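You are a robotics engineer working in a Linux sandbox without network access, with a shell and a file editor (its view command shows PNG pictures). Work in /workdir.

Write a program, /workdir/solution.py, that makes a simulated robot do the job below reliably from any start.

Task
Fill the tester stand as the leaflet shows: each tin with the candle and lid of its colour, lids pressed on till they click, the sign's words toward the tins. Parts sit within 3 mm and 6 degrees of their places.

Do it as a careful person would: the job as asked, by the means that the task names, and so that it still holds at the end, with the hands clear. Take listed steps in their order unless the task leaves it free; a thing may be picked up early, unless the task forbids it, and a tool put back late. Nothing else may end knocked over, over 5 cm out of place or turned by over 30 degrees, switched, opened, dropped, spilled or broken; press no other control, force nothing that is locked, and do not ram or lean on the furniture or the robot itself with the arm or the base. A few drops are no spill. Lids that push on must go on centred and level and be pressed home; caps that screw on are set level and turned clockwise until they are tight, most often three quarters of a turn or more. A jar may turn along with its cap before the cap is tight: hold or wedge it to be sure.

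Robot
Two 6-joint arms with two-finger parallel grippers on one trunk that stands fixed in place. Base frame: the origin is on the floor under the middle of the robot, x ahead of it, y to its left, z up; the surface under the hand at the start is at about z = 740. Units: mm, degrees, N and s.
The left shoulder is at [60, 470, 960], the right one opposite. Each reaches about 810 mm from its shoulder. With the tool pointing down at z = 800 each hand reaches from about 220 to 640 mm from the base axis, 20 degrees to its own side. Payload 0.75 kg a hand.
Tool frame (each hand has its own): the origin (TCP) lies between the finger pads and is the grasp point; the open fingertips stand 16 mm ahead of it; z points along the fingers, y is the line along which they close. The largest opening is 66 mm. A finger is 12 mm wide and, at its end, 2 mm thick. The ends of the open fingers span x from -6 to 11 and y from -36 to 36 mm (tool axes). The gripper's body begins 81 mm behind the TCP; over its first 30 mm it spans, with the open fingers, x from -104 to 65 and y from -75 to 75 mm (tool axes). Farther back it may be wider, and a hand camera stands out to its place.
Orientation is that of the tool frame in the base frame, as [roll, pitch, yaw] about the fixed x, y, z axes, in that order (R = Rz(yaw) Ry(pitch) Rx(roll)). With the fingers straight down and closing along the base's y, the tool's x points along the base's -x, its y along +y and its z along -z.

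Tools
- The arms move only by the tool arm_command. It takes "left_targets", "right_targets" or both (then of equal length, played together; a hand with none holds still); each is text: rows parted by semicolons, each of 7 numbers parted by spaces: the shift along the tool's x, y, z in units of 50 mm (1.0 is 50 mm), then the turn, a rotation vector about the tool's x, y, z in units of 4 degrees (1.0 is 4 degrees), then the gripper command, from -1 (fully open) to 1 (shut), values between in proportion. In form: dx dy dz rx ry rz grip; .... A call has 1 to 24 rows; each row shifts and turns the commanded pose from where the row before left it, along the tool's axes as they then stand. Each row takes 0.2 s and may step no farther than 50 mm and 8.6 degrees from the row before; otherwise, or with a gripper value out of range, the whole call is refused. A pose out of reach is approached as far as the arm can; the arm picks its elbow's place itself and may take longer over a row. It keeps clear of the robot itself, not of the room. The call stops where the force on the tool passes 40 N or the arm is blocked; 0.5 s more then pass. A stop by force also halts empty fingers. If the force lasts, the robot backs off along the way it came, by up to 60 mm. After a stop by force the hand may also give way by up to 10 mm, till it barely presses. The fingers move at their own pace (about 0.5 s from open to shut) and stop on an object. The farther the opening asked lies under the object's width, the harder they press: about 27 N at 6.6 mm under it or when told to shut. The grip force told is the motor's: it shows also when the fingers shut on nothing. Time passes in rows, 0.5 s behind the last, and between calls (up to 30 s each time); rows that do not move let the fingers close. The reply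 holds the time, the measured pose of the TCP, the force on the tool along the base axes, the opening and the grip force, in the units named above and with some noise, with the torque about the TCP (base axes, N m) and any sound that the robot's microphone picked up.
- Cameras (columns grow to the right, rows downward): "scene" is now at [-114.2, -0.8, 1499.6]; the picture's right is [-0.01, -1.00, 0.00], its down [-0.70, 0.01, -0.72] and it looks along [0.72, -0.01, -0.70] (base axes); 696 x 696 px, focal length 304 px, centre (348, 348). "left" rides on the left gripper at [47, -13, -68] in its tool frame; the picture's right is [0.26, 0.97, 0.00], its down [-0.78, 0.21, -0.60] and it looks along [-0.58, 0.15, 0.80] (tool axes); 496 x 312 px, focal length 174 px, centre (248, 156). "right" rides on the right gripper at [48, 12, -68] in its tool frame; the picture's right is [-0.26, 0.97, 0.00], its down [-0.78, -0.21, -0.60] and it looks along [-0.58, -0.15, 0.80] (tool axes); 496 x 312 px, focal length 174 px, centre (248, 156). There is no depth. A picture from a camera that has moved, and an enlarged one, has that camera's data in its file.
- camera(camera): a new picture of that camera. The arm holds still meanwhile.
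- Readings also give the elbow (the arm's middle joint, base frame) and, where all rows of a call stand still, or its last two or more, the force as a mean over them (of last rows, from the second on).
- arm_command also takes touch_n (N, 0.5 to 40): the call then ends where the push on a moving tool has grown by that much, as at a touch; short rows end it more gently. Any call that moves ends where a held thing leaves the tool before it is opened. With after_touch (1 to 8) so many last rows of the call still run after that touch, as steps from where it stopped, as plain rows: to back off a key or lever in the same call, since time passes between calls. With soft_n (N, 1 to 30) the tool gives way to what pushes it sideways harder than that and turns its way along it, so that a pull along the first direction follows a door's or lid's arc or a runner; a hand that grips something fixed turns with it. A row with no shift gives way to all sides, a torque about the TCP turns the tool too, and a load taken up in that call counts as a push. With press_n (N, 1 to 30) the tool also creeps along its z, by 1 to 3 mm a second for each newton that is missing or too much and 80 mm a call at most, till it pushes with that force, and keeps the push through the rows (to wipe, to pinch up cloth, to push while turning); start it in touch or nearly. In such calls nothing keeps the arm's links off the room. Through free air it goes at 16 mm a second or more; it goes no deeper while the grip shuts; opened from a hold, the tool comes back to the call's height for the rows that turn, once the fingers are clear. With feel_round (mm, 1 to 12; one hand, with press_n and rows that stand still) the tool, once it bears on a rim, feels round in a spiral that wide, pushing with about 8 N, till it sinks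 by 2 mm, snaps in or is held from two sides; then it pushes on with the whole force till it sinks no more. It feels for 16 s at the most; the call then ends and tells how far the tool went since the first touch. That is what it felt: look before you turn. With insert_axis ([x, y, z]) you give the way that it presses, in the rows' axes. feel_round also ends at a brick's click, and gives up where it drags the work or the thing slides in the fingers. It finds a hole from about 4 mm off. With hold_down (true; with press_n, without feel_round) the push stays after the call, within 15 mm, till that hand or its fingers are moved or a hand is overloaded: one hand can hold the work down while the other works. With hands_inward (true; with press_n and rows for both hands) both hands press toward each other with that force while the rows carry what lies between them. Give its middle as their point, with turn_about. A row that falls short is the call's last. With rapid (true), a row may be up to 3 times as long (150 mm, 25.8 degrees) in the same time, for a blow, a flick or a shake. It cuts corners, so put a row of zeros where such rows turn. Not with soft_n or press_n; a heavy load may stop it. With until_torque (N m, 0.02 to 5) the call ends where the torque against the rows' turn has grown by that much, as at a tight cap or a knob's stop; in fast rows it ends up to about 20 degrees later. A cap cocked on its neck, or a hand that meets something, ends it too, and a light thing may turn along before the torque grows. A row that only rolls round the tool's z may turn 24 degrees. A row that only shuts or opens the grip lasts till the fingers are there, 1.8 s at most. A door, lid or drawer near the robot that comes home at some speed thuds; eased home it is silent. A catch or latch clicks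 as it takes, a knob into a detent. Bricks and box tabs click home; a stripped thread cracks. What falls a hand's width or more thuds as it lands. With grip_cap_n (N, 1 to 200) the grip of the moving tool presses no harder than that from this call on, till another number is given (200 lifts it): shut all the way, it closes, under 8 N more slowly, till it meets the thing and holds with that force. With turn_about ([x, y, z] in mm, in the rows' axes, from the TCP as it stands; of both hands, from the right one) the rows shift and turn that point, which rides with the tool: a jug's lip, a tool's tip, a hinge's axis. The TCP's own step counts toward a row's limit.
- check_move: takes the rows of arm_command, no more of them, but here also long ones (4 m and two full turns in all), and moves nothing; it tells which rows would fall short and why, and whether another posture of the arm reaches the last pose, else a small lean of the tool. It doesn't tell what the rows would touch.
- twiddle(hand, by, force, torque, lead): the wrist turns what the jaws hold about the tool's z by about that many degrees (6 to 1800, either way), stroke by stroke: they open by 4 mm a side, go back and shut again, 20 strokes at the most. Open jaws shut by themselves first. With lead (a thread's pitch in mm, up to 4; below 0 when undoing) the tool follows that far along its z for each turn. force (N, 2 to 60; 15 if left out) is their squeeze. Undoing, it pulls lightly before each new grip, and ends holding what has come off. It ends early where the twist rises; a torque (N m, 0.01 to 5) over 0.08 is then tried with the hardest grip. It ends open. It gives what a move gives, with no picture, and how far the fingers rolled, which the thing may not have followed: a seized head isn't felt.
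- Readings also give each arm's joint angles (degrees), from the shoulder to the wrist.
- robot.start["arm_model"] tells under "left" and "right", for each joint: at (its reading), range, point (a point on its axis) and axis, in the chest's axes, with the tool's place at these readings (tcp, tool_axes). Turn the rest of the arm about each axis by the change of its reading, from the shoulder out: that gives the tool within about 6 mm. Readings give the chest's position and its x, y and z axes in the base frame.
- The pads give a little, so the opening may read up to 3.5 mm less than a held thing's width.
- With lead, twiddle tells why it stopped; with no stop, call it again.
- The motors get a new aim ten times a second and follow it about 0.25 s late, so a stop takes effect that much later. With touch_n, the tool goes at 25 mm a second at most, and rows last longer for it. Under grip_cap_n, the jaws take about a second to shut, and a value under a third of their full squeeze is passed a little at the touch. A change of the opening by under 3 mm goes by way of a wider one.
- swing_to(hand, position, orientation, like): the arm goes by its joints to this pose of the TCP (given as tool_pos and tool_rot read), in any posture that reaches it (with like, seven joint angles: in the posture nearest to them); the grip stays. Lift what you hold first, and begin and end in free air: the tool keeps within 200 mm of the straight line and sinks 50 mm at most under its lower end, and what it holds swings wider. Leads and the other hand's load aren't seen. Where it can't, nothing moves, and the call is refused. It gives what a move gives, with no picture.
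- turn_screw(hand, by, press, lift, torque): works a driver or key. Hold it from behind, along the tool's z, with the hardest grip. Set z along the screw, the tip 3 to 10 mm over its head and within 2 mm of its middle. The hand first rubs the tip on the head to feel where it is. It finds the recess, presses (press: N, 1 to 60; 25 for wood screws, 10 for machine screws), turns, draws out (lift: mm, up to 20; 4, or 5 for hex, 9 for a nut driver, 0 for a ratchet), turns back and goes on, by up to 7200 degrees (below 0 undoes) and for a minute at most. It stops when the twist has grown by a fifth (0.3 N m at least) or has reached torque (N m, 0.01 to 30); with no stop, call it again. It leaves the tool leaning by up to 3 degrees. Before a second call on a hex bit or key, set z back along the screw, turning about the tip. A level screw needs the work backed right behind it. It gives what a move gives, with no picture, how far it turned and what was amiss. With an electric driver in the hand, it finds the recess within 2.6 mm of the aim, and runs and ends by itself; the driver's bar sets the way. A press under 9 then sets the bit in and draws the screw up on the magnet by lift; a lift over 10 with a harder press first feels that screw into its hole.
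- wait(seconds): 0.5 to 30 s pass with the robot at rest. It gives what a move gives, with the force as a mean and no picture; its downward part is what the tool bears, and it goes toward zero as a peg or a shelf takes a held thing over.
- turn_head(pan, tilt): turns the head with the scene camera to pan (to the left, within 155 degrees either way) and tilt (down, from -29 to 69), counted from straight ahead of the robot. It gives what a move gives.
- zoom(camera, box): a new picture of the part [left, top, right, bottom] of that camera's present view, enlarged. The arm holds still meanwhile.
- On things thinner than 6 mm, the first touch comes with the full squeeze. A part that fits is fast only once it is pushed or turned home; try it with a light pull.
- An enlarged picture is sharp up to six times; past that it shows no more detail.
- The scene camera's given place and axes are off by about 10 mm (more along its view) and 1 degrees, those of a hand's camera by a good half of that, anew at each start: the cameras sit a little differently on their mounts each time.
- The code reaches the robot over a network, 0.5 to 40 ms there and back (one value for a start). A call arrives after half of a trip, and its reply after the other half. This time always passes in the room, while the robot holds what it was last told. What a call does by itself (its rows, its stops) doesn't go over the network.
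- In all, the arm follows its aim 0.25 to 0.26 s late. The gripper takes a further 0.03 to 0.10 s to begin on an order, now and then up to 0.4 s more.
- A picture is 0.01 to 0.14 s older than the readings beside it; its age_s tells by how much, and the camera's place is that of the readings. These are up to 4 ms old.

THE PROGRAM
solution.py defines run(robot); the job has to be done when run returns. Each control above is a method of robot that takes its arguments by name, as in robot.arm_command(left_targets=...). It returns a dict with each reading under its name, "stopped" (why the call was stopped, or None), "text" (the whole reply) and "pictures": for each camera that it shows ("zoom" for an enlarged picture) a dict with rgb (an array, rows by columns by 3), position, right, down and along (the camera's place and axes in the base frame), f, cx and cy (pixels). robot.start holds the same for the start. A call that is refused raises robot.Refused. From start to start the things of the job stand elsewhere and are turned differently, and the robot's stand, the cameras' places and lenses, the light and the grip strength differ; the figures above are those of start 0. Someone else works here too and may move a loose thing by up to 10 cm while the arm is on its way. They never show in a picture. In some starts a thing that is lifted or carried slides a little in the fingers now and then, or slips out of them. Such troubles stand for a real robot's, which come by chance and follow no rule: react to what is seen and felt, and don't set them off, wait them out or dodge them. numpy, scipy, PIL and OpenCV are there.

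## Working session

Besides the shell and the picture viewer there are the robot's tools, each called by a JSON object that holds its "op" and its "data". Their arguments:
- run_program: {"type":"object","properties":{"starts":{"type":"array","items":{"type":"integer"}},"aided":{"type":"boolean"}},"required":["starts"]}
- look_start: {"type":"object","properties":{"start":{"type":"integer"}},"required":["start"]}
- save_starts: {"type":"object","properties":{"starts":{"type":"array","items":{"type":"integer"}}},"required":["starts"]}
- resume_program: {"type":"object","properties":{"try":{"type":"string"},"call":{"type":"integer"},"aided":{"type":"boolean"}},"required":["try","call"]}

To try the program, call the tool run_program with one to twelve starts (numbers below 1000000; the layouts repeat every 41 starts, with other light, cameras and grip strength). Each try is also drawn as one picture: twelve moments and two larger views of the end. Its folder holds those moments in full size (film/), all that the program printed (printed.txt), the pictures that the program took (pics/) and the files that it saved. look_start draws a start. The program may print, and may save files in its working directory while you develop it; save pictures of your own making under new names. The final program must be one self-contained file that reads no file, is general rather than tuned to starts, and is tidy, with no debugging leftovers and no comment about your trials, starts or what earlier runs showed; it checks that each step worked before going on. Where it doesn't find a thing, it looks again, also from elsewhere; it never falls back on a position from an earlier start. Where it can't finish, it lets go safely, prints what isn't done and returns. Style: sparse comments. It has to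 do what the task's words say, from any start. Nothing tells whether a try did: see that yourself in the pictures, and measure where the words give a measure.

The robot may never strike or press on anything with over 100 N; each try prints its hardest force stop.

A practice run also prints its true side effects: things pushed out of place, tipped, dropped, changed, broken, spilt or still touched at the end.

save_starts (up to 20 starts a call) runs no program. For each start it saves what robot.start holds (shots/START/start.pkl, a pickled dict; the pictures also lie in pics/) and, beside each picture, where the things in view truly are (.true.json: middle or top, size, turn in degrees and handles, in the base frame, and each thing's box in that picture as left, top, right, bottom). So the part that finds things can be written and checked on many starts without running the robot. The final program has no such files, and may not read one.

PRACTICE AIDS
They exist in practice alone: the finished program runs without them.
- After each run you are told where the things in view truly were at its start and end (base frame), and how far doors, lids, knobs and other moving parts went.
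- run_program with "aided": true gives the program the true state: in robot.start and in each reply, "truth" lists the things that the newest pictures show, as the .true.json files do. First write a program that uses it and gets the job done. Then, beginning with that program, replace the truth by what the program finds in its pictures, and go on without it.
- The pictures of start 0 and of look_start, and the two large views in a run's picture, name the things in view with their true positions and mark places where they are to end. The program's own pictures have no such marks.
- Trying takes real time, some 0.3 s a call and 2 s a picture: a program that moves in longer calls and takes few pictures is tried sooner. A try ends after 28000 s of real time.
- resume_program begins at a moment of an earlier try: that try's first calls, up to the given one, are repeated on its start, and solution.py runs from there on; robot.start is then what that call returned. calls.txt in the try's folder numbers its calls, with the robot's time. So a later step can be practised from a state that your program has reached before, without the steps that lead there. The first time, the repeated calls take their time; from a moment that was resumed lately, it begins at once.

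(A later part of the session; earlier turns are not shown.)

```bash
cd /workdir; cat src/i_job.py src/y_debug.py dev/drop.py dev/build.py dev/st.py
```

```text
def upward(T, point=(0, 0, 0)):
    """A pose at a point of T whose z axis is the way in and out."""
    return pose(apply(T, point), align(EZ, way_up(T)))


class Job:
    def __init__(self, robot, hands):
        self.hands, self.busy = hands, None
        self.kit = Kit(robot)

    def use(self, hand):
        """Only one hand is over the board at a time."""
        if self.busy is hand:
            return
        if self.busy:
            self.busy.opening = FULL_GAP
            self.busy.travel(self.busy.home)
        self.busy = hand
        if hand and not hand.kit:
            hand.kit = self.kit
            hand.calibrate()

    def visit(self, p):
        """Brings the hand that reaches it best to a point."""
        hand = min(self.hands, key=lambda h: h.over(p)[0] + (h is not self.busy))
        self.use(hand)
        hand.opening = FULL_GAP
        hand.travel(hand.over(p)[1])
        return hand

    def survey(self):
        self.kit.survey([block for hand in self.hands for block in hand.screens()])

    def scout(self, part):
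        """Looks for a part with the hands out of the way, then with their cameras from several places."""
        kit = self.kit
        note('SCOUT', part.name)  #DBG
        if self.busy:
            self.use(None)
            self.survey()
        if part.state == LOST:
            self.finish(self.visit(apply(kit.place_of(part)[0], (part.height + 30) * EZ + (part.kind == 'candle') * 9 * EZ)), part)
        for x, y in ((-330, 30), (-150, 100), (-120, -90), (120, -90), (150, 100), (330, 30)):
            if part.state == LOST:
                hand = self.visit(apply(kit.board.T, [x, y, 170]))
                kit.find_lost(hand.look()[0], finger_blocks(hand.tool, hand.gap))

    def sight(self, hand, part):
        """Finds a loose part from close by. Returns how far it is from where it was thought to be."""
        kit, before = self.kit, part.T
        view, _ = hand.look(part)
        guesses = [(part.T, kit.play(part, 3)), *resting_poses(part, kit.board, kit.obstacles([part]))]
        if not hand.inspect(view, part, guesses):
            kit.mark(part, LOST)
            kit.misses.append((part, part.middle))
            raise Setback(f'the {part.name} is no longer where it was')
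        if part is kit.sign and kit.holder and norm(part.p - kit.holder.p) < 12 and angle(part.axis, EZ) < 3:
            kit.holder.T = part.T
        return norm(offset(part.T, before))

    def pick(self, hand, part, grasp):
        """Returns False where the part lies otherwise than the grasp was planned for."""
        note('PICK', part.name, hand.side, round(angle(grasp[:3, 2], -EZ)))  #DBG
        pinch, width = apply(grasp, PINCH), width_across(part, grasp)
        depth = apply(inv(upward(part.T, pinch)) @ part.T, part_points(part))[:, 2].max()
        hand.opening = min(width + 22, FULL_GAP)
        hand.travel(shifted(part.T @ grasp, (depth + 35) * way_up(part.T)))
        if self.sight(hand, part) > 10:
            return False
        hand.line(shifted(part.T @ grasp, (depth + 12) * way_up(part.T)), 6)
        if self.sight(hand, part) > 5:
            return False
        aim = upward(part.T, pinch)
        if not (hand.line_up(aim, PINCH, depth + 5, 2, 7) and hand.line_up(aim, PINCH, 0.3, 1.5, 7)):
            if norm(hand.miss(aim, PINCH)) > 4:
                raise Setback(f'the fingers do not get round the {part.name}')
        if self.sight(hand, part) > 5:
            raise Setback(f'the {part.name} has moved under the fingers')
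        hand.held, hand.held_width, hand.in_hand = part, width, inv(hand.tool) @ part.T
        hand.in_hand[1, 3] -= apply(hand.in_hand, pinch)[1]
        self.kit.mark(part, HELD)
        hand.grip(0)
        note('  gripped', hand.gap, apply(hand.in_hand, pinch) - PINCH)  #DBG
        if not (hand.grips() and width - 5 < hand.gap < width + 2):
            self.let_go(hand, LOST, part.T)
            raise Setback(f'the fingers did not close on the {part.name}')
        hand.line(shifted(hand.tool, 28 * aim[:3, 2]), 6)
        hand.look()
        return True

    def let_go(self, hand, state, T):
        hand.grip(max(hand.gap, hand.held_width - 1) + 8)
        self.kit.mark(hand.held, state, T)
        hand.held = None

    def put(self, hand, part, grasp, spot):
        """Sets the held part into its place, or down at a spot."""
        kit, final = self.kit, spot is None
        note('PUT', part.name, final)  #DBG
        entry = kit.place_of(part)[1] if final else HOLDER_DEPTH * (part.kind == 'sign' and upright(spot))

        def place():
            return kit.place_of(part)[0] if final else spot

        def tool_at(height):
            T = place()
            R = T[:3, :3] @ grasp[:3, :3] @ hand.in_hand[:3, :3]
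            R = T if part.kind == 'sign' else align(R[:, 2], T[:3, 2]) @ R
            return pose(T[:3, 3] + height * way_up(T), R) @ inv(hand.in_hand)

        def look():
            fit = hand.look(kit.stand if final else None)[1]
            if final and not fit.found(kit.stand):
                raise Setback('the stand is no longer where it was')

        hand.travel(tool_at(entry + 28))
        look()
        for attempt in range(4):
            hand.line(tool_at(entry + 12), 5)
            look()
            aim, foot = upward(place()), hand.in_hand[:3, 3]
            askew = norm(offset(hand.tool, tool_at(0))[3:])
            note('  askew', offset(hand.tool, tool_at(0))[3:])  #DBG
            if not entry or askew < 2 + attempt and hand.line_up(aim, foot, entry + 3, 0.8 + 0.2 * attempt):
                if self.insert(hand, part, aim, entry):
                    break
            hand.line(shifted(hand.tool, (entry + 28 - hand.miss(aim, foot)[1]) * aim[:3, 2]), 5)
        else:
            raise Setback(f'the {part.name} does not go in')
        self.let_go(hand, SEATED if final else LOOSE, place())
        hand.line(shifted(hand.tool, (GRIP_DEPTH[part.kind] + 25) * aim[:3, 2]), 6)
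        if final:
            self.finish(hand, part, 'snap' in hand.sounds)

    def insert(self, hand, part, aim, entry):
        """Lowers the part till it bears, and tells whether it has got past the rim at that height."""
        foot, hand.sounds = hand.in_hand[:3, 3], ''
        tips = apply(inv(hand.in_hand), hand_points(hand.gap)[0])[:, 2].min()
        height = hand.lower(aim, foot, entry + 2 - tips if entry and part.kind == 'candle' else -4, 3.5)
        if not entry:
            return True
        if height > entry - 5 and part.kind != 'candle':
            hand.feel_in(-aim[:3, 2])
            height = hand.miss(aim, foot)[1]
            note('  felt', hand.rt, height)  #DBG
        if height < entry - 5 and part.kind == 'lid':
            hand.lower(aim, foot, -4, 12)
        note('  lowered', round(height, 1), hand.sounds)  #DBG
        return height < entry - 5 or 'snap' in hand.sounds

    def finish(self, hand, part, clicked=False):
        """Looks whether the part sits in its place, and presses it home if need be."""
        kit = self.kit
        for presses in range(3):
            place = kit.place_of(part)[0]
            kit.mark(part, SEATED, place)
            view, _ = hand.look(kit.stand)
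            found = hand.inspect(view, part, [(place, spread([0.5, 0.5, 0.1], 0.1)), (place, spread(3, [4, 4, 1]))])
            height = kit.above_seat(part)
            note('  CHECK', part.name, found, kit.misfit)  #DBG
            if not found or height == np.inf:
                break
            home = height < (6 if part.kind == 'candle' else 2)
            if home and (clicked or presses == 2 or part.kind != 'lid'):
                aside = apply(inv(place), part.p) * [1, 1, 0]
                part.T = place @ pose(unit(aside) * min(norm(aside), 0.6))
                return
            if presses < 2:
                clicked |= self.press(hand, part)
        kit.mark(part, LOOSE if found else LOST)

    def press(self, hand, part):
        """Pushes on the middle of a part with the shut fingers, and tells whether it clicked."""
        note('PRESS', part.name)  #DBG
        aim = upward(part.T, part.height * EZ)
        corners = finger_section(0, 0, 1)[::2]
        tip = corners[(apply(hand.tool, corners) @ aim[:3, 2]).argmin()]
        hand.opening, hand.sounds = 1, ''
        hand.line(shifted(hand.tool, apply(aim, 16 * EZ) - apply(hand.tool, tip)), 5)
        hand.line_up(aim, tip, 6, 1.5)
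        hand.lower(aim, tip, -5 - self.kit.above_seat(part), 16 if part.kind == 'lid' else 5)
        hand.line(shifted(hand.tool, 30 * aim[:3, 2]), 6)
        hand.grip(FULL_GAP)
        return 'snap' in hand.sounds

    def back_off(self):
        """Clears the scene camera's view after a setback."""
        hand = self.busy
        if hand.held and not hand.grips():
            self.kit.mark(hand.held, LOST)
            hand.held = None
        if hand.tool[2, 3] < 900:
            hand.line(shifted(hand.tool, 35 * EZ), 6)
        if hand.held:
            hand.travel(hand.over(apply(self.kit.board.T, [-np.sign(hand.shoulder[1]) * 250, -30, 130]))[1])
        else:
            self.use(None)

    def attempt(self, step, *args):
        """Runs a step; after a setback, says so and backs off."""
        try:
            return step(*args)
        except Setback as setback:
            print(setback)
            note('SETBACK', setback)  #DBG
        for _ in range(3):
            try:
                return self.busy and self.back_off()
            except Setback as setback:
                print(setback)

    def advance(self, part):
        kit = self.kit
        self.survey()
        if part.state == LOST:
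            self.scout(part)
        elif part.state == LOOSE and kit.above_seat(part) < np.inf:
            self.finish(self.visit(apply(part.T, (part.height + 35) * EZ)), part)
        if part.state == LOST:
            raise Setback(f'the {part.name} is not in sight')
        if part.state != SEATED and kit.ready_for(part):
            hand, take, put, spot = Planner(kit, self.hands, part).first_leg()
            self.use(hand)
            if part.state == HELD or self.pick(hand, part, take):
                self.put(hand, part, put, spot)

    def set_down(self, part):
        self.put(self.busy, part, *Planner(self.kit, self.hands, part).way_down())

    def fill(self):
        kit = self.kit
        for _ in range(3):
            for part in kit.parts:
                for _ in range(8):
                    if part.state != SEATED and kit.ready_for(part):
                        self.attempt(self.advance, part)
                for _ in range(3):
                    if part.state == HELD:
                        self.attempt(self.set_down, part)
                if part.state == HELD:
                    self.let_go(self.busy, LOST, part.T)
            self.attempt(self.use, None)
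            self.attempt(self.survey)
            if kit.having(SEATED) == kit.parts:
                return
            if _CALLS[0] > 900: return  #DBG


def run(robot):
    robot = Counted(robot)  #DBG
    hands = [Hand(robot, side) for side in ('left', 'right')]
    for hand in hands:
        hand.swing(hand.home)
    job = Job(robot, hands)
    job.kit.parts = [p for p in job.kit.parts if p.kind in globals().get('ONLY', [p.kind])]  #DBG
    job.fill()
    print('not done:', [p.name for p in job.kit.parts if p.state != SEATED])
    trace_picture(job.kit.zoom(job.kit.stand.p, 150), [], 'end')  #DBG
import pickle, time, os, sys
np.set_printoptions(suppress=True, precision=2, linewidth=220)
_OUT = []
_print = print
_CALLS = [0]
_T0 = time.time()


def note(*a):
    if not _OUT:
        _OUT.append(open('out.txt', 'w'))
    _print(f'[{_CALLS[0]}]', *a, file=_OUT[0], flush=True)


class Counted:
    def __init__(self, robot):
        self.robot, self.start, self.Refused = robot, robot.start, robot.Refused

    def __getattr__(self, name):
        def call(**k):
            _CALLS[0] += 1
            return getattr(self.robot, name)(**k)
        return call


def trace_call(arm, rows):
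    r = arm.reply
    extra = {k: v for k, v in r.items() if v and not k.startswith(('left', 'right', 'chest', 'head', 'clock', 'text', 'pictures', 'truth'))}
    if extra:
        note('  !!', extra)


def trace_follow(arm, T, way):
    note('     mv', arm.side[0], apply(arm.tool, PINCH).round(1), 'err', offset(arm.tool, T).round(1), 'F', arm.force.round(), 'gap', arm.gap,
         ''.join('-+.'[w] for w in way), 'lag', (arm.command - arm.joints), 'q', arm.joints.round())


def trace_picture(view, fits, tag, **data):
    k = 2 if view.size[0] < 600 else 1
    im = cv2.resize(view.rgb, None, fx=k, fy=k, interpolation=cv2.INTER_CUBIC)
    for fit in fits:
        if hasattr(fit, 'E'):
            for u, g in zip((fit.E.u + .5) * k - .5, fit.good):
                cv2.circle(im, (int(round(u[0])), int(round(u[1]))), 1, (0, 255, 255) if g else (255, 0, 0), -1)
    cv2.imwrite(f'v{_CALLS[0]:04d}_{tag}.jpg', im[..., ::-1], [cv2.IMWRITE_JPEG_QUALITY, 88])


def keep(tag, *data):
    with open(tag + '.pkl', 'ab') as f:
        pickle.dump((_CALLS[0], *data), f)
_put = Job.put
_dropped = set()
def put(self, hand, part, grasp, spot):
    rng = np.random.default_rng(int(abs(part.p[0]) * 1000))
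    if part not in _dropped and rng.random() < (0.8 if part.kind == 'sign' else 0.5):
        T = self.kit.place_of(part)[0] @ pose((self.kit.place_of(part)[1] + 28) * EZ) if spot is None else shifted(spot, 28 * EZ)
        follow = hand.follow
        share = rng.uniform(0.05, 1.1)
        hand.follow = lambda path: follow(path[:max(1, int(share * len(path)))])
        hand.travel(T @ grasp)
        del hand.follow
        hand.grip(hand.gap + 7)
        hand.robot.wait(seconds=1.5)
        hand.grip(0)
        r = hand.robot.camera(camera='scene')
        tr = [t for t in (r['truth']['things'] if isinstance(r['truth'], dict) and 'things' in r['truth'] else r['truth']) if isinstance(t, dict) and t['name'].replace(' tester', '').replace('scent ', '') == part.name]
        note('NOTE DROP', part.name, round(share, 1), [(t['centre'], t.get('tilt')) for t in tr])
        _dropped.add(part)
        raise Setback('dropped')
    _dropped.add(part)
    _put(self, hand, part, grasp, spot)
Job.put = put
print = lambda *a: _print(*a) if 'not done' in str(a[0]).lower() else None
import glob,sys
def text(debug):
    out=[]
    for f in sorted(glob.glob('/workdir/src/*.py')):
        if 'debug' in f and not debug: continue
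        L=[l for l in open(f).read().rstrip('\n').split('\n') if debug or '#DBG' not in l]
        out.append('\n'.join(L))
    return '\n\n\n'.join(out)+'\n'
if __name__=='__main__':
    t=text('final' not in sys.argv)
    for a in sys.argv[1:]:
        if a.endswith('.py'): t+='\n\n'+open(a).read()
    open('/workdir/solution.py','w').write(t); compile(t,'s','exec'); print(len(t.split('\n')),'lines')
import sys,glob,re
for d in sorted(glob.glob(f'/workdir/runs/{sys.argv[1]}*'),key=lambda s:int(s.split('start')[1])):
    out=[]; chk=[]; like=[]
    for l in open(d+'/out.txt'):
        l=l.replace('np.float64','')
        m=re.match(r'\[(\d+)\] +(\S+)(.*)',l)
        if not m: continue
        n,k,t=m.groups(); G=[[float(v) for v in re.findall(r'-?\d+\.?\d*',g)] for g in re.findall(r'\[(.*?)\]',t)]
        f=lambda g:' '.join('%g'%v for v in g)
        if k in('SETBACK','PRESS','SCOUT','gone','FLIP','NOTE'): out.append(f'{n} {k}{t[:60]}')
        if k=='found' and int(n)>4: out.append(f'{n} found{t}')
        if k=='PUT' and 'False' in t: out.append(f'{n} relay{t[:-6]}')
        if k=='felt': out.append(f'{n} felt %.1f %.1f h%.1f'%(*G[0][:2],float(t.split()[-1])))
        if k=='held' and (max(G[1])<0.5 or max(map(abs,G[0]))>2.5): out.append(f'{n} held[{f(G[0])}]{max(G[1])}')
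        if k=='inspect' and max(G[1])<0.55: out.append(f'{n} inspect{t.split("[")[0]}{max(G[1])}')
        if k=='look' and float(t.split(']')[1].split()[1])<0.55: out.append(f'{n} look {t.split("]")[1].split()[:2]}')
        if k=='CHECK':
            chk.append(G[0])
            if 'False' in t or G[0][0]>2 or abs(G[0][1])>(4 if 'candle' in t else 1.3) or G[0][2]>3: out.append(f'{n} CHECK{t}')
        if k=='like': like+=[float(v) for v in t.split() if float(v)>=0]
    o=[]
    for x in out:
        if not o or o[-1].split(' ',1)[1]!=x.split(' ',1)[1]: o.append(x)
    print(d.split('/')[-1],n,'calls; like',sorted(like)[:3],'|',re.sub(' +',' ','; '.join(o[:int(sys.argv[2]) if sys.argv[2:] else 25])))
```

```bash
cd /workdir/dev; python3 st.py 028 70; ls ../runs | tail -6; cat brief.py show.py
```

```text
028_start1 930 calls; like [0.46, 0.47, 0.47] | 32 NOTE DROP pink tin 0.9 [([442.0, -87.0, 779.0], 0)]; 32 SETBACK dropped; 36 found pink tin 0.64 [461. -92. 767.] 0; 36 SETBACK no hand can take the pink tin to its place; 56 relay purple tin; 121 NOTE DROP green tin 1.0 [([398.0, 35.0, 767.0], 0)]; 121 SETBACK dropped; 125 found green tin 0.84 [407. 32. 767.] 0; 184 relay purple candle; 268 NOTE DROP purple lid 0.8 [([501.0, -96.0, 794.0], 36)]; 268 SETBACK dropped; 271 SCOUT purple lid; 273 inspect purple lid 0.5; 273 CHECK purple lid True [18.6 2.3 19.9]; 290 look ['192', '0.45']; 290 inspect purple lid 0.47; 290 SETBACK the purple lid has moved under the fingers; 301 inspect purple lid 0.43; 303 SETBACK the fingers did not close on the purple lid; 306 found purple lid 0.93 [ 490. -178. 755.] 0; 329 felt 3.7 -0.4 h9.1; 342 felt -2.9 -2.0 h9.6; 352 felt 0.1 -0.7 h9.8; 362 felt -2.1 -2.0 h9.8; 363 SETBACK the purple lid does not go in; 378 felt -2.2 -1.5 h10.4; 388 felt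 1.8 -0.9 h10.0; 396 felt -2.7 -2.1 h9.9; 406 felt -0.8 -2.8 h9.9; 407 SETBACK the purple lid does not go in; 419 felt -5.1 -2.3 h10.3; 429 felt -2.3 -2.1 h9.9; 440 felt -2.2 -1.5 h10.1; 449 felt 3.4 -0.9 h9.7; 450 SETBACK the purple lid does not go in; 464 felt 4.9 -0.3 h9.4; 472 felt 4.1 -0.2 h9.9; 481 felt 3.3 2.4 h9.6; 484 held[-0 -0.1 0.4 -0.1 3.3 0.3]0.96; 490 felt -0.0 0.1 h8.3; 491 SETBACK the purple lid does not go in; 493 relay purple lid; 553 NOTE DROP sign 0.8 [([425.0, -5.0, 770.0], 93)]; 553 SETBACK dropped; 556 found sign 0.51 [448. -9. 751.] 90; 556 SETBACK no hand can take the sign to its place; 564 SETBACK no hand can take the pink tin to its place; 584 SETBACK the purple lid has moved under the fingers; 630 felt -1.6 -6.8 h10.8; 641 felt 5.4 0.9 h9.9; 642 SETBACK the purple lid does not go in; 656 felt -2.7 -6.4 h8.9; 669 felt 1.7 1.3 h9.8; 678 felt -3.0 -7.2 h8.4; 690 felt -1.9 1.1 h10.3; 691 SETBACK the purple lid does not go in; 705 felt -1.3 -0.6 h9.8; 715 felt -1.9 -7.0 h10.0; 727 felt 0.1 1.5 h10.2; 737 felt 2.0 -0.8 h9.2; 738 SETBACK the purple lid does not go in; 755 felt -1.9 -0.7 h10.4; 762 felt 2.4 2.1 h9.7; 772 felt 1.3 2.0 h8.9; 773 SETBACK the purple lid does not go in; 787 felt -3.4 -7.0 h8.7; 798 felt 1.1 1.4 h10.1; 807 felt 4.8 1.3 h9.7; 815 felt -4.2 -7.7 h9.0; 816 SETBACK the purple lid does not go in
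028_start4 615 calls; like [0.58, 0.58, 0.58] | 24 look ['7', '0.47']; 29 NOTE DROP pink tin 0.6 [([479.0, 273.0, 767.0], 0)]; 29 SETBACK dropped; 32 found pink tin 0.62 [462. 300. 767.] 0; 77 NOTE DROP purple tin 1.1 [([477.0, 80.0, 779.0], 0)]; 77 SETBACK dropped; 80 found purple tin 0.51 [477. 108. 767.] 0; 80 SETBACK no hand can take the purple tin to its place; 156 NOTE DROP green candle 0.7 [([530.0, 93.0, 797.0], 90)]; 156 SETBACK dropped; 159 found green candle 0.74 [528. 122. 782.] 0; 161 inspect green candle 0.3; 161 SETBACK the green candle is no longer where it was; 164 found green candle 0.71 [525. 122. 785.] 0; 166 inspect green candle 0.28; 166 SETBACK the green candle is no longer where it was; 169 found green candle 0.74 [528. 122. 782.] 0; 171 inspect green candle 0.31; 171 SETBACK the green candle is no longer where it was; 174 SCOUT green candle; 177 inspect green candle 0.0; 177 CHECK green candle False [ 0. -0. 0.]; 183 found green candle 0.39 [564. 92. 761.] 0; 185 look ['103', '0.34']; 185 inspect green candle 0.14; 185 SETBACK the green candle is no longer where it was; 188 found green candle 0.66 [549. 125. 761.] 0; 190 inspect green candle 0.16; 190 SETBACK the green candle is no longer where it was; 193 SCOUT green candle; 196 inspect green candle 0.0; 196 CHECK green candle False [ 0. -0. 0.]; 216 SETBACK the green candle is not in sight; 218 SCOUT green candle; 221 inspect green candle 0.0; 221 CHECK green candle False [0. 0. 0.]; 227 found green candle 0.49 [570. 96. 761.] 0; 229 look ['100', '0.41']; 229 inspect green candle 0.26; 229 SETBACK the green candle is no longer where it was; 255 felt 1.9 0.2 h0.4; 280 NOTE DROP sign 0.1 [([377.0, -89.0, 760.0], 105)]; 280 SETBACK dropped; 284 found sign 0.39 [369. -68. 751.] 90; 284 SETBACK no hand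 can take the sign to its place; 289 found green candle 0.77 [525. 121. 785.] 0; 289 SETBACK no hand can take the sign to its place; 292 SETBACK no hand can take the purple tin to its place; 302 inspect green candle 0.3; 302 SETBACK the green candle is no longer where it was; 305 SCOUT green candle; 307 inspect green candle 0.0; 307 CHECK green candle False [0. 0. 0.]; 322 SETBACK the green candle is not in sight; 324 SCOUT green candle; 326 inspect green candle 0.0; 326 CHECK green candle False [0. 0. 0.]; 341 SETBACK the green candle is not in sight; 343 SCOUT green candle; 345 inspect green candle 0.15; 345 CHECK green candle False [0. 0. 0.]; 360 SETBACK the green candle is not in sight; 362 SCOUT green candle; 364 inspect green candle 0.0; 364 CHECK green candle False [0. 0. 0.]; 379 SETBACK the green candle is not in sight; 381 SCOUT green candle; 383 inspect green candle 0.0; 383 CHECK green candle False [ 0. -0. 0.]; 398 SETBACK the green candle is not in sight
028_start6 556 calls; like [0.49, 0.49, 0.49] | 61 NOTE DROP purple tin 0.7 [([502.0, 59.0, 767.0], 0)]; 61 SETBACK dropped; 65 found purple tin 0.82 [513. 53. 767.] 0; 112 NOTE DROP green tin 0.7 [([541.0, 103.0, 767.0], 0)]; 112 SETBACK dropped; 115 found green tin 0.82 [553. 97. 767.] 0; 117 inspect green tin 0.05; 117 SETBACK the green tin is no longer where it was; 120 found green tin 0.71 [497. 170. 767.] 0; 194 NOTE DROP purple candle 0.4 [([576.0, 212.0, 775.0], 40)]; 194 SETBACK dropped; 197 found purple candle 0.52 [577. 202. 785.] 0; 199 inspect purple candle 0.37; 199 SETBACK the purple candle is no longer where it was; 202 found purple candle 0.49 [600. 209. 761.] 0; 204 look ['123', '0.45']; 255 NOTE DROP green candle 0.9 [([501.0, -34.0, 805.0], 33)]; 255 SETBACK dropped; 259 SCOUT green candle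; 267 CHECK green candle True [ 6.3 29.9 32.2]; 278 held[0.1 1 1.6 -2.6 -1 0.8]0.81; 317 SETBACK the stand is no longer where it was; 361 relay pink lid; 398 felt 1.4 0.4 h1.9; 408 PRESS purple lid; 443 NOTE DROP green lid 0.5 [([510.0, -183.0, 755.0], 0)]; 443 SETBACK dropped; 446 found green lid 0.86 [ 518. -190. 755.] 0; 499 NOTE DROP sign 0.3 [([557.0, -266.0, 751.0], 90)]; 499 SETBACK dropped; 502 found sign 0.76 [ 565. -273. 751.] 90; 502 SETBACK no hand can take the sign to its place
028_start7 266 calls; like [0.73, 0.74, 0.74] | 28 NOTE DROP pink tin 0.7 [([347.0, 16.0, 779.0], 0)]; 28 SETBACK dropped; 31 found pink tin 0.6 [363. 17. 767.] 0; 31 SETBACK no hand can take the pink tin to its place; 55 NOTE DROP purple tin 1.0 [([410.0, -9.0, 779.0], 0)]; 55 SETBACK dropped; 59 found purple tin 0.67 [427. -9. 767.] 0; 59 SETBACK no hand can take the purple tin to its place; 84 NOTE DROP green tin 0.2 [([311.0, 180.0, 767.0], 0)]; 84 SETBACK dropped; 88 found green tin 0.81 [319. 182. 767.] 0; 180 felt -0.1 -2.1 h-0.5; 201 held[3.5 0.1 3.1 0.4 2.2 -0.4]0.91; 206 NOTE DROP sign 0.7 [([358.0, -64.0, 764.0], 108)]; 206 SETBACK dropped; 209 found sign 0.43 [375. -66. 751.] 90; 209 SETBACK no hand can take the sign to its place; 217 SETBACK no hand can take the pink tin to its place; 225 SETBACK no hand can take the purple tin to its place; 233 SETBACK no hand can take the sign to its place; 242 SETBACK no hand can take the pink tin to its place; 250 SETBACK no hand can take the purple tin to its place; 258 SETBACK no hand can take the sign to its place
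027_start6
027_start7
028_start1
028_start4
028_start6
028_start7
import sys,glob,os,re
d=sorted(glob.glob('/workdir/runs/*'+(sys.argv[1] if sys.argv[1]!='-' else '')),key=os.path.getmtime)[-1]
lo,hi=map(int,sys.argv[2:4]) if len(sys.argv)>3 else (0,99999)
skip=sys.argv[4].split(',') if len(sys.argv)>4 else ['mv']
last=None
for l in open(d+'/out.txt'):
    m=re.match(r'\[(\d+)\] +(\S+)(.*)',l)
    if not m or not lo<=int(m[1])<=hi or m[2] in skip: continue
    t=re.sub(r' +',' ',m[3]).replace('[ ','[').replace(' ]',']').replace('-0. ','0 ').replace('. ',' ').replace('.]',']')
    t=re.sub(r'np.float64\(([^)]*)\)',r'\1',t)
    if m[2] in('line_up','lower'):
        t=re.sub(r' (r|t|h|asked|F) ',' ',t)
        print(('' if last==m[2] else f'\n{m[1]} {m[2]}')+t+';',end='')
    else: print(f'\n{m[1]} {m[2]}{t}',end='')
    last=m[2]
print()
import sys,glob,os
from util import *
d=sys.argv[1]; d=sorted(glob.glob('/workdir/runs/*'+(d if d!='-' else '')),key=os.path.getmtime)[-1]
ims=[]
for n in sys.argv[3:]:
    for f in sorted(glob.glob(f'{d}/v{int(n):04d}_*.jpg')):
        im=cv2.imread(f)[...,::-1].copy(); cv2.putText(im,n,(5,30),0,1,(255,255,0),2); ims.append(im)
c=int(sys.argv[2]); w=min(992,1500//c); montage(ims,c,size=(w,w*312//496 if ims[0].shape[0]!=ims[0].shape[1] else min(w,696)))
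```

View /workdir/start0/pics/000_scene.png

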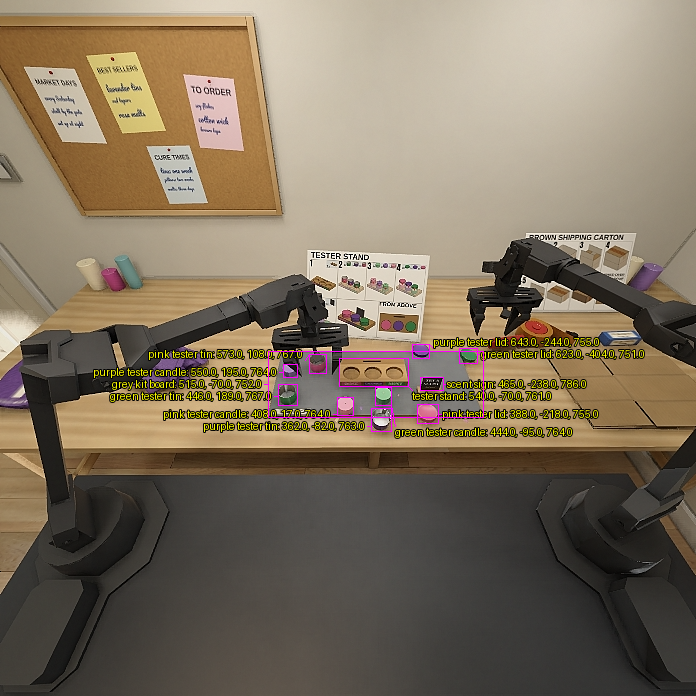

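```bash
cd /workdir/dev; python3 build.py; cp -r ../src ../src_028; python3 show.py 028_start1 3 271 273 290 301 309 311 556 564
```

```text
1743 lines
```

{"op": "run_program", "data": {"starts": [8,12,13,14,15,17,18]}}

```text
start 8: the program ran to its end; ended at 415 s after 365 calls; force stops 0; side effects: none; picture: runs/029_start8/film.png
truly, at the start (base frame, mm): tester stand middle [551.0, -128.0, 761.0], turned -84.0 degrees; pink tester tin middle [578.0, 157.0, 767.0], turned 59.0 degrees; pink tester candle middle [443.0, -125.0, 764.0], turned 45.0 degrees; purple tester tin middle [287.0, 80.0, 758.0], turned -177.0 degrees; purple tester candle middle [438.0, 126.0, 764.0], turned -114.0 degrees; green tester tin middle [383.0, 8.0, 767.0], turned 20.0 degrees; green tester candle middle [536.0, 257.0, 755.0], turned 75.0 degrees; scent sign middle [415.0, -288.0, 786.0], turned -90.0 degrees; pink tester lid middle [450.0, -496.0, 746.0], turned 145.0 degrees; purple tester lid middle [331.0, -163.0, 754.0], turned -135.0 degrees; green tester lid middle [506.0, -329.0, 755.0], turned 162.0 degrees; grey kit board middle [465.0, -120.0, 752.0], turned -90.0 degrees
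truly, at the end (base frame, mm): tester stand middle [550.0, -126.0, 761.0], turned -83.0 degrees; pink tester tin middle [528.0, -61.0, 779.0], turned -17.0 degrees; purple tester tin middle [537.0, -128.0, 779.0], turned 153.0 degrees; purple tester candle middle [537.0, -128.0, 779.0], turned -148.0 degrees; green tester tin middle [545.0, -195.0, 779.0], turned -7.0 degrees; green tester candle middle [544.0, -194.0, 779.0], turned 15.0 degrees; scent sign middle [586.0, -122.0, 794.0], turned -83.0 degrees; pink tester lid middle [528.0, -61.0, 793.0], turned 130.0 degrees; purple tester lid middle [537.0, -128.0, 793.0], turned 104.0 degrees; green tester lid middle [545.0, -195.0, 793.0], turned 113.0 degrees; purple t-shirt middle [515.0, 552.0, 773.0], its own corners (two of the hem, then the upper outer ends) [[489.0, 508.0, 775.0], [480.0, 531.0, 741.0], [522.0, 592.0, 741.0], [540.0, 435.0, 751.0]], the middle of its top edge [578.0, 545.0, 742.0], 18% lying open; brown shipping carton left bottom flap middle [340.0, -810.0, 749.0], turned to 0.0 degrees (shut 90.0, open 0.0); brown shipping carton left wall middle [430.0, -810.0, 749.0], turned to 2.0 degrees (shut 90.0, open 0.0); brown shipping carton front bottom flap middle [336.0, -845.0, 742.0], turned to 0.0 degrees (shut 90.0, open 0.0); brown shipping carton middle [430.0, -845.0, 742.0], turned -90.0 degrees; brown shipping carton left top flap middle [520.0, -810.0, 749.0], turned to 0.0 degrees (shut 90.0, open 0.0)
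truly, parts that move: brown shipping carton left bottom flap turns from 90 (shut) to 0 (open) degrees: 0 at the start, 0 to 0 on the way, 0 at the end; brown shipping carton left wall turns from 90 (shut) to 0 (open) degrees: 2 at the start, 2 to 2 on the way, 2 at the end; brown shipping carton front bottom flap turns from 90 (shut) to 0 (open) degrees: 0 at the start, 0 to 0 on the way, 0 at the end; brown shipping carton left top flap turns from 90 (shut) to 0 (open) degrees: 0 at the start, 0 to 0 on the way, 0 at the end
not done: []

start 12: the program ran to its end; ended at 388 s after 337 calls; force stops 0; side effects: none; picture: runs/029_start12/film.png
truly, at the start (base frame, mm): tester stand middle [556.0, -174.0, 761.0], turned 80.0 degrees; pink tester tin middle [503.0, 39.0, 767.0], turned -112.0 degrees; pink tester candle middle [297.0, 178.0, 755.0], turned 129.0 degrees; purple tester tin middle [501.0, 295.0, 758.0], turned -88.0 degrees; purple tester candle middle [588.0, 132.0, 764.0], turned 39.0 degrees; green tester tin middle [414.0, -21.0, 767.0], turned 93.0 degrees; green tester candle middle [337.0, 50.0, 763.0], turned 146.0 degrees; scent sign middle [426.0, -296.0, 786.0], turned -89.0 degrees; pink tester lid middle [343.0, -328.0, 754.0], turned -21.0 degrees; purple tester lid middle [375.0, -192.0, 755.0], turned 37.0 degrees; green tester lid middle [383.0, -451.0, 753.0], turned 6.0 degrees; grey kit board middle [475.0, -128.0, 752.0], turned -89.0 degrees
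truly, at the end (base frame, mm): tester stand middle [557.0, -173.0, 761.0], turned 81.0 degrees; pink tester tin middle [559.0, -241.0, 779.0], turned -100.0 degrees; pink tester candle middle [297.0, 178.0, 755.0], turned 129.0 degrees; purple tester tin middle [570.0, -175.0, 779.0], turned -113.0 degrees; purple tester candle middle [570.0, -175.0, 779.0], turned -3.0 degrees; green tester tin middle [581.0, -108.0, 779.0], turned 46.0 degrees; scent sign middle [521.0, -166.0, 794.0], turned 80.0 degrees; pink tester lid middle [343.0, -328.0, 754.0], turned -21.0 degrees; purple tester lid middle [570.0, -175.0, 793.0], turned 49.0 degrees; green tester lid middle [581.0, -108.0, 793.0], turned 135.0 degrees; purple t-shirt middle [515.0, 552.0, 773.0], its own corners (two of the hem, then the upper outer ends) [[489.0, 508.0, 775.0], [480.0, 531.0, 741.0], [522.0, 592.0, 741.0], [540.0, 435.0, 751.0]], the middle of its top edge [578.0, 545.0, 742.0], 18% lying open; brown shipping carton left bottom flap middle [340.0, -810.0, 749.0], turned to 0.0 degrees (shut 90.0, open 0.0); brown shipping carton left wall middle [430.0, -810.0, 749.0], turned to 2.0 degrees (shut 90.0, open 0.0); brown shipping carton front bottom flap middle [336.0, -845.0, 742.0], turned to 0.0 degrees (shut 90.0, open 0.0); brown shipping carton middle [430.0, -845.0, 742.0], turned -90.0 degrees; brown shipping carton left top flap middle [520.0, -810.0, 749.0], turned to 0.0 degrees (shut 90.0, open 0.0)
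truly, parts that move: brown shipping carton left bottom flap turns from 90 (shut) to 0 (open) degrees: 0 at the start, 0 to 0 on the way, 0 at the end; brown shipping carton left wall turns from 90 (shut) to 0 (open) degrees: 2 at the start, 2 to 2 on the way, 2 at the end; brown shipping carton front bottom flap turns from 90 (shut) to 0 (open) degrees: 0 at the start, 0 to 0 on the way, 0 at the end; brown shipping carton left top flap turns from 90 (shut) to 0 (open) degrees: 0 at the start, 0 to 0 on the way, 0 at the end
no hand can take the pink candle to its place
no hand can take the pink candle to its place
no hand can take the pink candle to its place
no hand can take the pink candle to its place
no hand can take the pink candle to its place
no hand can take the pink candle to its place
no hand can take the pink candle to its place
no hand can take the pink candle to its place
no hand can take the pink candle to its place
no hand can take the pink candle to its place
no hand can take the pink candle to its place
no hand can take the pink candle to its place
no hand can take the pink candle to its place
no hand can take the pink candle to its place
no hand can take the pink candle to its place
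no hand can take the pink candle to its place
no hand can take the pink candle to its place
no hand can take the pink candle to its place
no hand can take the pink candle to its place
no hand can take the pink candle to its place
no hand can take the pink candle to its place
no hand can take the pink candle to its place
no hand can take the pink candle to its place
no hand can take the pink candle to its place
not done: ['pink candle', 'pink lid']

start 13: the program ran to its end; ended at 413 s after 364 calls; force stops 0; side effects: none; picture: runs/029_start13/film.png
truly, at the start (base frame, mm): tester stand middle [525.0, -30.0, 761.0], turned 59.0 degrees; pink tester tin middle [308.0, 279.0, 758.0], turned 119.0 degrees; pink tester candle middle [479.0, 312.0, 760.0], turned -55.0 degrees; purple tester tin middle [352.0, 109.0, 767.0], turned 149.0 degrees; purple tester candle middle [297.0, 19.0, 755.0], turned 139.0 degrees; green tester tin middle [404.0, 224.0, 767.0], turned 169.0 degrees; green tester candle middle [575.0, 150.0, 764.0], turned -55.0 degrees; scent sign middle [415.0, -188.0, 786.0], turned -90.0 degrees; pink tester lid middle [387.0, -48.0, 755.0], turned -1.0 degrees; purple tester lid middle [328.0, -178.0, 754.0], turned -113.0 degrees; green tester lid middle [597.0, -265.0, 755.0], turned -74.0 degrees; grey kit board middle [465.0, -20.0, 752.0], turned -90.0 degrees
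truly, at the end (base frame, mm): tester stand middle [526.0, -30.0, 761.0], turned 60.0 degrees; pink tester tin middle [503.0, -95.0, 779.0], turned 79.0 degrees; pink tester candle middle [502.0, -95.0, 779.0], turned -142.0 degrees; purple tester tin middle [537.0, -37.0, 779.0], turned 127.0 degrees; purple tester candle middle [538.0, -36.0, 779.0], turned 142.0 degrees; green tester tin middle [572.0, 22.0, 779.0], turned -111.0 degrees; green tester candle middle [573.0, 22.0, 779.0], turned -41.0 degrees; scent sign middle [496.0, -12.0, 794.0], turned 60.0 degrees; pink tester lid middle [503.0, -95.0, 793.0], turned -13.0 degrees; purple tester lid middle [537.0, -37.0, 793.0], turned 110.0 degrees; green tester lid middle [572.0, 22.0, 793.0], turned -48.0 degrees; brown shipping carton left bottom flap middle [340.0, -710.0, 749.0], turned to 0.0 degrees (shut 90.0, open 0.0); brown shipping carton front bottom flap middle [336.0, -745.0, 742.0], turned to 0.0 degrees (shut 90.0, open 0.0); brown shipping carton left wall middle [430.0, -710.0, 749.0], turned to 2.0 degrees (shut 90.0, open 0.0); purple t-shirt middle [515.0, 652.0, 773.0], its own corners (two of the hem, then the upper outer ends) [[489.0, 608.0, 775.0], [480.0, 631.0, 741.0], [522.0, 692.0, 741.0], [540.0, 535.0, 751.0]], the middle of its top edge [578.0, 645.0, 742.0], 18% lying open; brown shipping carton middle [430.0, -745.0, 742.0], turned -90.0 degrees
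truly, parts that move: brown shipping carton left bottom flap turns from 90 (shut) to 0 (open) degrees: 0 at the start, 0 to 0 on the way, 0 at the end; brown shipping carton front bottom flap turns from 90 (shut) to 0 (open) degrees: 0 at the start, 0 to 0 on the way, 0 at the end; brown shipping carton left wall turns from 90 (shut) to 0 (open) degrees: 2 at the start, 2 to 2 on the way, 2 at the end; brown shipping carton left top flap turns from 90 (shut) to 0 (open) degrees: 0 at the start, 0 to 0 on the way, 0 at the end
not done: []

start 14: the program ran to its end; ended at 411 s after 329 calls; force stops 0; side effects: none; picture: runs/029_start14/film.png
truly, at the start (base frame, mm): tester stand middle [501.0, -42.0, 761.0], turned 31.0 degrees; pink tester tin middle [498.0, 222.0, 767.0], turned 162.0 degrees; pink tester candle middle [371.0, 176.0, 764.0], turned 88.0 degrees; purple tester tin middle [463.0, 140.0, 767.0], turned 145.0 degrees; purple tester candle middle [665.0, 355.0, 755.0], turned -6.0 degrees; green tester tin middle [517.0, 434.0, 758.0], turned -153.0 degrees; green tester candle middle [314.0, 96.0, 760.0], turned -133.0 degrees; scent sign middle [415.0, -188.0, 786.0], turned -90.0 degrees; pink tester lid middle [452.0, -379.0, 746.0], turned -89.0 degrees; purple tester lid middle [368.0, -296.0, 755.0], turned -155.0 degrees; green tester lid middle [332.0, -87.0, 755.0], turned -169.0 degrees; grey kit board middle [465.0, -20.0, 752.0], turned -90.0 degrees
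truly, at the end (base frame, mm): tester stand middle [506.0, -38.0, 761.0], turned 31.0 degrees; pink tester tin middle [454.0, -85.0, 779.0], turned 88.0 degrees; pink tester candle middle [454.0, -85.0, 779.0], turned 176.0 degrees; purple tester tin middle [513.0, -50.0, 779.0], turned -160.0 degrees; purple tester candle middle [512.0, -49.0, 779.0], turned -6.0 degrees; green tester tin middle [572.0, -15.0, 779.0], turned 59.0 degrees; scent sign middle [488.0, -7.0, 794.0], turned 31.0 degrees; pink tester lid middle [454.0, -85.0, 793.0], turned -45.0 degrees; purple tester lid middle [513.0, -50.0, 793.0], turned -69.0 degrees; green tester lid middle [572.0, -15.0, 793.0], turned 84.0 degrees; brown shipping carton left bottom flap middle [340.0, -710.0, 749.0], turned to 0.0 degrees (shut 90.0, open 0.0); brown shipping carton front bottom flap middle [336.0, -745.0, 742.0], turned to 0.0 degrees (shut 90.0, open 0.0); brown shipping carton left wall middle [430.0, -710.0, 749.0], turned to 2.0 degrees (shut 90.0, open 0.0); purple t-shirt middle [515.0, 652.0, 773.0], its own corners (two of the hem, then the upper outer ends) [[489.0, 608.0, 775.0], [480.0, 631.0, 741.0], [522.0, 692.0, 741.0], [540.0, 535.0, 751.0]], the middle of its top edge [578.0, 645.0, 742.0], 18% lying open; brown shipping carton middle [430.0, -745.0, 742.0], turned -90.0 degrees; brown shipping carton left top flap middle [520.0, -710.0, 749.0], turned to 0.0 degrees (shut 90.0, open 0.0)
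truly, parts that move: brown shipping carton left bottom flap turns from 90 (shut) to 0 (open) degrees: 0 at the start, 0 to 0 on the way, 0 at the end; brown shipping carton front bottom flap turns from 90 (shut) to 0 (open) degrees: 0 at the start, 0 to 0 on the way, 0 at the end; brown shipping carton left wall turns from 90 (shut) to 0 (open) degrees: 2 at the start, 2 to 2 on the way, 2 at the end; brown shipping carton left top flap turns from 90 (shut) to 0 (open) degrees: 0 at the start, 0 to 0 on the way, 0 at the end
the green tin is no longer where it was
the stand is no longer where it was
not done: []

start 15: the program ran to its end; ended at 417 s after 351 calls; force stops 0; side effects: none; picture: runs/029_start15/film.png
truly, at the start (base frame, mm): tester stand middle [468.0, 34.0, 761.0], turned -91.0 degrees; pink tester tin middle [329.0, 103.0, 767.0], turned -139.0 degrees; pink tester candle middle [400.0, 364.0, 760.0], turned -91.0 degrees; purple tester tin middle [297.0, 259.0, 763.0], turned -138.0 degrees; purple tester candle middle [573.0, 142.0, 764.0], turned 76.0 degrees; green tester tin middle [392.0, 272.0, 767.0], turned -167.0 degrees; green tester candle middle [541.0, 290.0, 764.0], turned 76.0 degrees; scent sign middle [390.0, -133.0, 786.0], turned -91.0 degrees; pink tester lid middle [565.0, -279.0, 751.0], turned 166.0 degrees; purple tester lid middle [330.0, -100.0, 755.0], turned -14.0 degrees; green tester lid middle [388.0, -355.0, 746.0], turned 56.0 degrees; grey kit board middle [443.0, 34.0, 752.0], turned -91.0 degrees; tester stand leaflet middle [775.0, -27.0, 873.0], turned -75.0 degrees
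truly, at the end (base frame, mm): tester stand middle [467.0, 36.0, 761.0], turned -91.0 degrees; pink tester tin middle [454.0, 104.0, 779.0], turned -128.0 degrees; purple tester tin middle [453.0, 35.0, 779.0], turned -25.0 degrees; green tester tin middle [451.0, -31.0, 779.0], turned 113.0 degrees; scent sign middle [501.0, 35.0, 794.0], turned -91.0 degrees; pink tester lid middle [454.0, 104.0, 793.0], turned -101.0 degrees; purple tester lid middle [453.0, 35.0, 793.0], turned 5.0 degrees; green tester lid middle [451.0, -31.0, 793.0], turned 153.0 degrees; brown shipping carton left bottom flap middle [340.0, -710.0, 749.0], turned to 0.0 degrees (shut 90.0, open 0.0); brown shipping carton front bottom flap middle [336.0, -745.0, 742.0], turned to 0.0 degrees (shut 90.0, open 0.0); brown shipping carton left wall middle [430.0, -710.0, 749.0], turned to 2.0 degrees (shut 90.0, open 0.0); purple t-shirt middle [515.0, 652.0, 773.0], its own corners (two of the hem, then the upper outer ends) [[489.0, 608.0, 775.0], [480.0, 631.0, 741.0], [522.0, 692.0, 741.0], [539.0, 535.0, 751.0]], the middle of its top edge [578.0, 646.0, 742.0], 18% lying open; brown shipping carton left top flap middle [520.0, -710.0, 749.0], turned to 0.0 degrees (shut 90.0, open 0.0); brown shipping carton front top flap middle [524.0, -745.0, 742.0], turned to 0.0 degrees (shut 90.0, open 0.0); brown shipping carton back bottom flap middle [337.0, -915.0, 752.0], turned to 0.0 degrees (shut 90.0, open 0.0); brown shipping carton back wall middle [430.0, -915.0, 752.0], turned to 178.0 degrees (shut 90.0, open 0.0)
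truly, parts that move: brown shipping carton left bottom flap turns from 90 (shut) to 0 (open) degrees: 0 at the start, 0 to 0 on the way, 0 at the end; brown shipping carton front bottom flap turns from 90 (shut) to 0 (open) degrees: 0 at the start, 0 to 0 on the way, 0 at the end; brown shipping carton left wall turns from 90 (shut) to 0 (open) degrees: 2 at the start, 2 to 2 on the way, 2 at the end; brown shipping carton left top flap turns from 90 (shut) to 0 (open) degrees: 0 at the start, 0 to 0 on the way, 0 at the end; brown shipping carton front top flap turns from 90 (shut) to 0 (open) degrees: 0 at the start, 0 to 0 on the way, 0 at the end; brown shipping carton back bottom flap turns from 90 (shut) to 0 (open) degrees: 0 at the start, 0 to 0 on the way, 0 at the end; brown shipping carton back wall turns from 90 (shut) to 0 (open) degrees: 178 at the start, 178 to 178 on the way, 178 at the end
not done: []

start 17: the program ran to its end; ended at 494 s after 408 calls; force stops 0; side effects: none; picture: runs/029_start17/film.png
truly, at the start (base frame, mm): tester stand middle [463.0, 30.0, 761.0], turned -166.0 degrees; pink tester tin middle [517.0, -176.0, 767.0], turned 66.0 degrees; pink tester candle middle [293.0, 138.0, 755.0], turned -32.0 degrees; purple tester tin middle [542.0, 265.0, 767.0], turned -9.0 degrees; purple tester candle middle [567.0, 173.0, 764.0], turned 171.0 degrees; green tester tin middle [348.0, 226.0, 767.0], turned -103.0 degrees; green tester candle middle [725.0, 272.0, 755.0], turned -30.0 degrees; scent sign middle [415.0, -188.0, 786.0], turned -90.0 degrees; pink tester lid middle [489.0, -274.0, 755.0], turned 162.0 degrees; purple tester lid middle [357.0, -209.0, 755.0], turned -63.0 degrees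; green tester lid middle [341.0, -88.0, 755.0], turned -86.0 degrees; grey kit board middle [465.0, -20.0, 752.0], turned -90.0 degrees
truly, at the end (base frame, mm): tester stand middle [461.0, 30.0, 761.0], turned -167.0 degrees; pink tester tin middle [523.0, 59.0, 779.0], turned -2.0 degrees; purple tester tin middle [458.0, 43.0, 779.0], turned -26.0 degrees; green tester tin middle [392.0, 27.0, 779.0], turned -140.0 degrees; scent sign middle [469.0, -5.0, 794.0], turned -167.0 degrees; pink tester lid middle [523.0, 59.0, 793.0], turned 77.0 degrees; purple tester lid middle [458.0, 43.0, 793.0], turned 8.0 degrees; green tester lid middle [392.0, 27.0, 793.0], turned -65.0 degrees; brown shipping carton left bottom flap middle [340.0, -710.0, 749.0], turned to 0.0 degrees (shut 90.0, open 0.0); brown shipping carton front bottom flap middle [336.0, -745.0, 742.0], turned to 0.0 degrees (shut 90.0, open 0.0); brown shipping carton left wall middle [430.0, -710.0, 749.0], turned to 2.0 degrees (shut 90.0, open 0.0); purple t-shirt middle [515.0, 652.0, 773.0], its own corners (two of the hem, then the upper outer ends) [[489.0, 608.0, 775.0], [480.0, 631.0, 741.0], [522.0, 692.0, 741.0], [540.0, 535.0, 751.0]], the middle of its top edge [578.0, 645.0, 742.0], 18% lying open; brown shipping carton left top flap middle [520.0, -710.0, 749.0], turned to 0.0 degrees (shut 90.0, open 0.0); brown shipping carton back bottom flap middle [336.0, -915.0, 752.0], turned to 0.0 degrees (shut 90.0, open 0.0); brown shipping carton back wall middle [430.0, -915.0, 752.0], turned to 178.0 degrees (shut 90.0, open 0.0); red tape gun middle [654.0, -579.0, 769.0], turned -80.0 degrees
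truly, parts that move: brown shipping carton left bottom flap turns from 90 (shut) to 0 (open) degrees: 0 at the start, 0 to 0 on the way, 0 at the end; brown shipping carton front bottom flap turns from 90 (shut) to 0 (open) degrees: 0 at the start, 0 to 0 on the way, 0 at the end; brown shipping carton left wall turns from 90 (shut) to 0 (open) degrees: 2 at the start, 2 to 2 on the way, 2 at the end; brown shipping carton left top flap turns from 90 (shut) to 0 (open) degrees: 0 at the start, 0 to 0 on the way, 0 at the end; brown shipping carton back bottom flap turns from 90 (shut) to 0 (open) degrees: 0 at the start, 0 to 0 on the way, 0 at the end; brown shipping carton back wall turns from 90 (shut) to 0 (open) degrees: 178 at the start, 178 to 178 on the way, 178 at the end
not done: []

start 18: the program ran to its end; ended at 544 s after 460 calls; force stops 0; side effects: none; picture: runs/029_start18/film.png
truly, at the start (base frame, mm): tester stand middle [535.0, -76.0, 761.0], turned 107.0 degrees; pink tester tin middle [460.0, 103.0, 767.0], turned 32.0 degrees; pink tester candle middle [300.0, -17.0, 755.0], turned -111.0 degrees; purple tester tin middle [550.0, 203.0, 764.0], turned -122.0 degrees; purple tester candle middle [390.0, -49.0, 764.0], turned -50.0 degrees; green tester tin middle [361.0, -134.0, 767.0], turned -64.0 degrees; green tester candle middle [341.0, 104.0, 764.0], turned -153.0 degrees; scent sign middle [415.0, -288.0, 786.0], turned -90.0 degrees; pink tester lid middle [299.0, -255.0, 746.0], turned -155.0 degrees; purple tester lid middle [524.0, -322.0, 755.0], turned 148.0 degrees; green tester lid middle [532.0, -434.0, 754.0], turned -95.0 degrees; grey kit board middle [465.0, -120.0, 752.0], turned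 -90.0 degrees
truly, at the end (base frame, mm): tester stand middle [541.0, -74.0, 761.0], turned 110.0 degrees; pink tester tin middle [577.0, -133.0, 779.0], turned -1.0 degrees; purple tester tin middle [554.0, -69.0, 779.0], turned 151.0 degrees; green tester tin middle [531.0, -6.0, 779.0], turned -50.0 degrees; scent sign middle [507.0, -87.0, 794.0], turned 110.0 degrees; pink tester lid middle [577.0, -133.0, 793.0], turned -78.0 degrees; purple tester lid middle [554.0, -69.0, 793.0], turned 145.0 degrees; green tester lid middle [531.0, -6.0, 793.0], turned 39.0 degrees; purple t-shirt middle [515.0, 552.0, 773.0], its own corners (two of the hem, then the upper outer ends) [[489.0, 508.0, 775.0], [480.0, 531.0, 741.0], [522.0, 592.0, 741.0], [539.0, 435.0, 751.0]], the middle of its top edge [578.0, 546.0, 742.0], 18% lying open; brown shipping carton left bottom flap middle [340.0, -810.0, 749.0], turned to 0.0 degrees (shut 90.0, open 0.0); brown shipping carton left wall middle [430.0, -810.0, 749.0], turned to 2.0 degrees (shut 90.0, open 0.0); brown shipping carton front bottom flap middle [336.0, -845.0, 742.0], turned to 0.0 degrees (shut 90.0, open 0.0); brown shipping carton middle [430.0, -845.0, 742.0], turned -90.0 degrees; brown shipping carton left top flap middle [520.0, -810.0, 749.0], turned to 0.0 degrees (shut 90.0, open 0.0); brown shipping carton front top flap middle [524.0, -845.0, 742.0], turned to 0.0 degrees (shut 90.0, open 0.0); red tape gun middle [654.0, -679.0, 769.0], turned -80.0 degrees
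truly, parts that move: brown shipping carton left bottom flap turns from 90 (shut) to 0 (open) degrees: 0 at the start, 0 to 0 on the way, 0 at the end; brown shipping carton left wall turns from 90 (shut) to 0 (open) degrees: 2 at the start, 2 to 2 on the way, 2 at the end; brown shipping carton front bottom flap turns from 90 (shut) to 0 (open) degrees: 0 at the start, 0 to 0 on the way, 0 at the end; brown shipping carton left top flap turns from 90 (shut) to 0 (open) degrees: 0 at the start, 0 to 0 on the way, 0 at the end; brown shipping carton front top flap turns from 90 (shut) to 0 (open) degrees: 0 at the start, 0 to 0 on the way, 0 at the end
the pink tin is no longer where it was
the pink lid has moved under the fingers
the pink lid has moved under the fingers
the pink lid has moved under the fingers
not done: []
```

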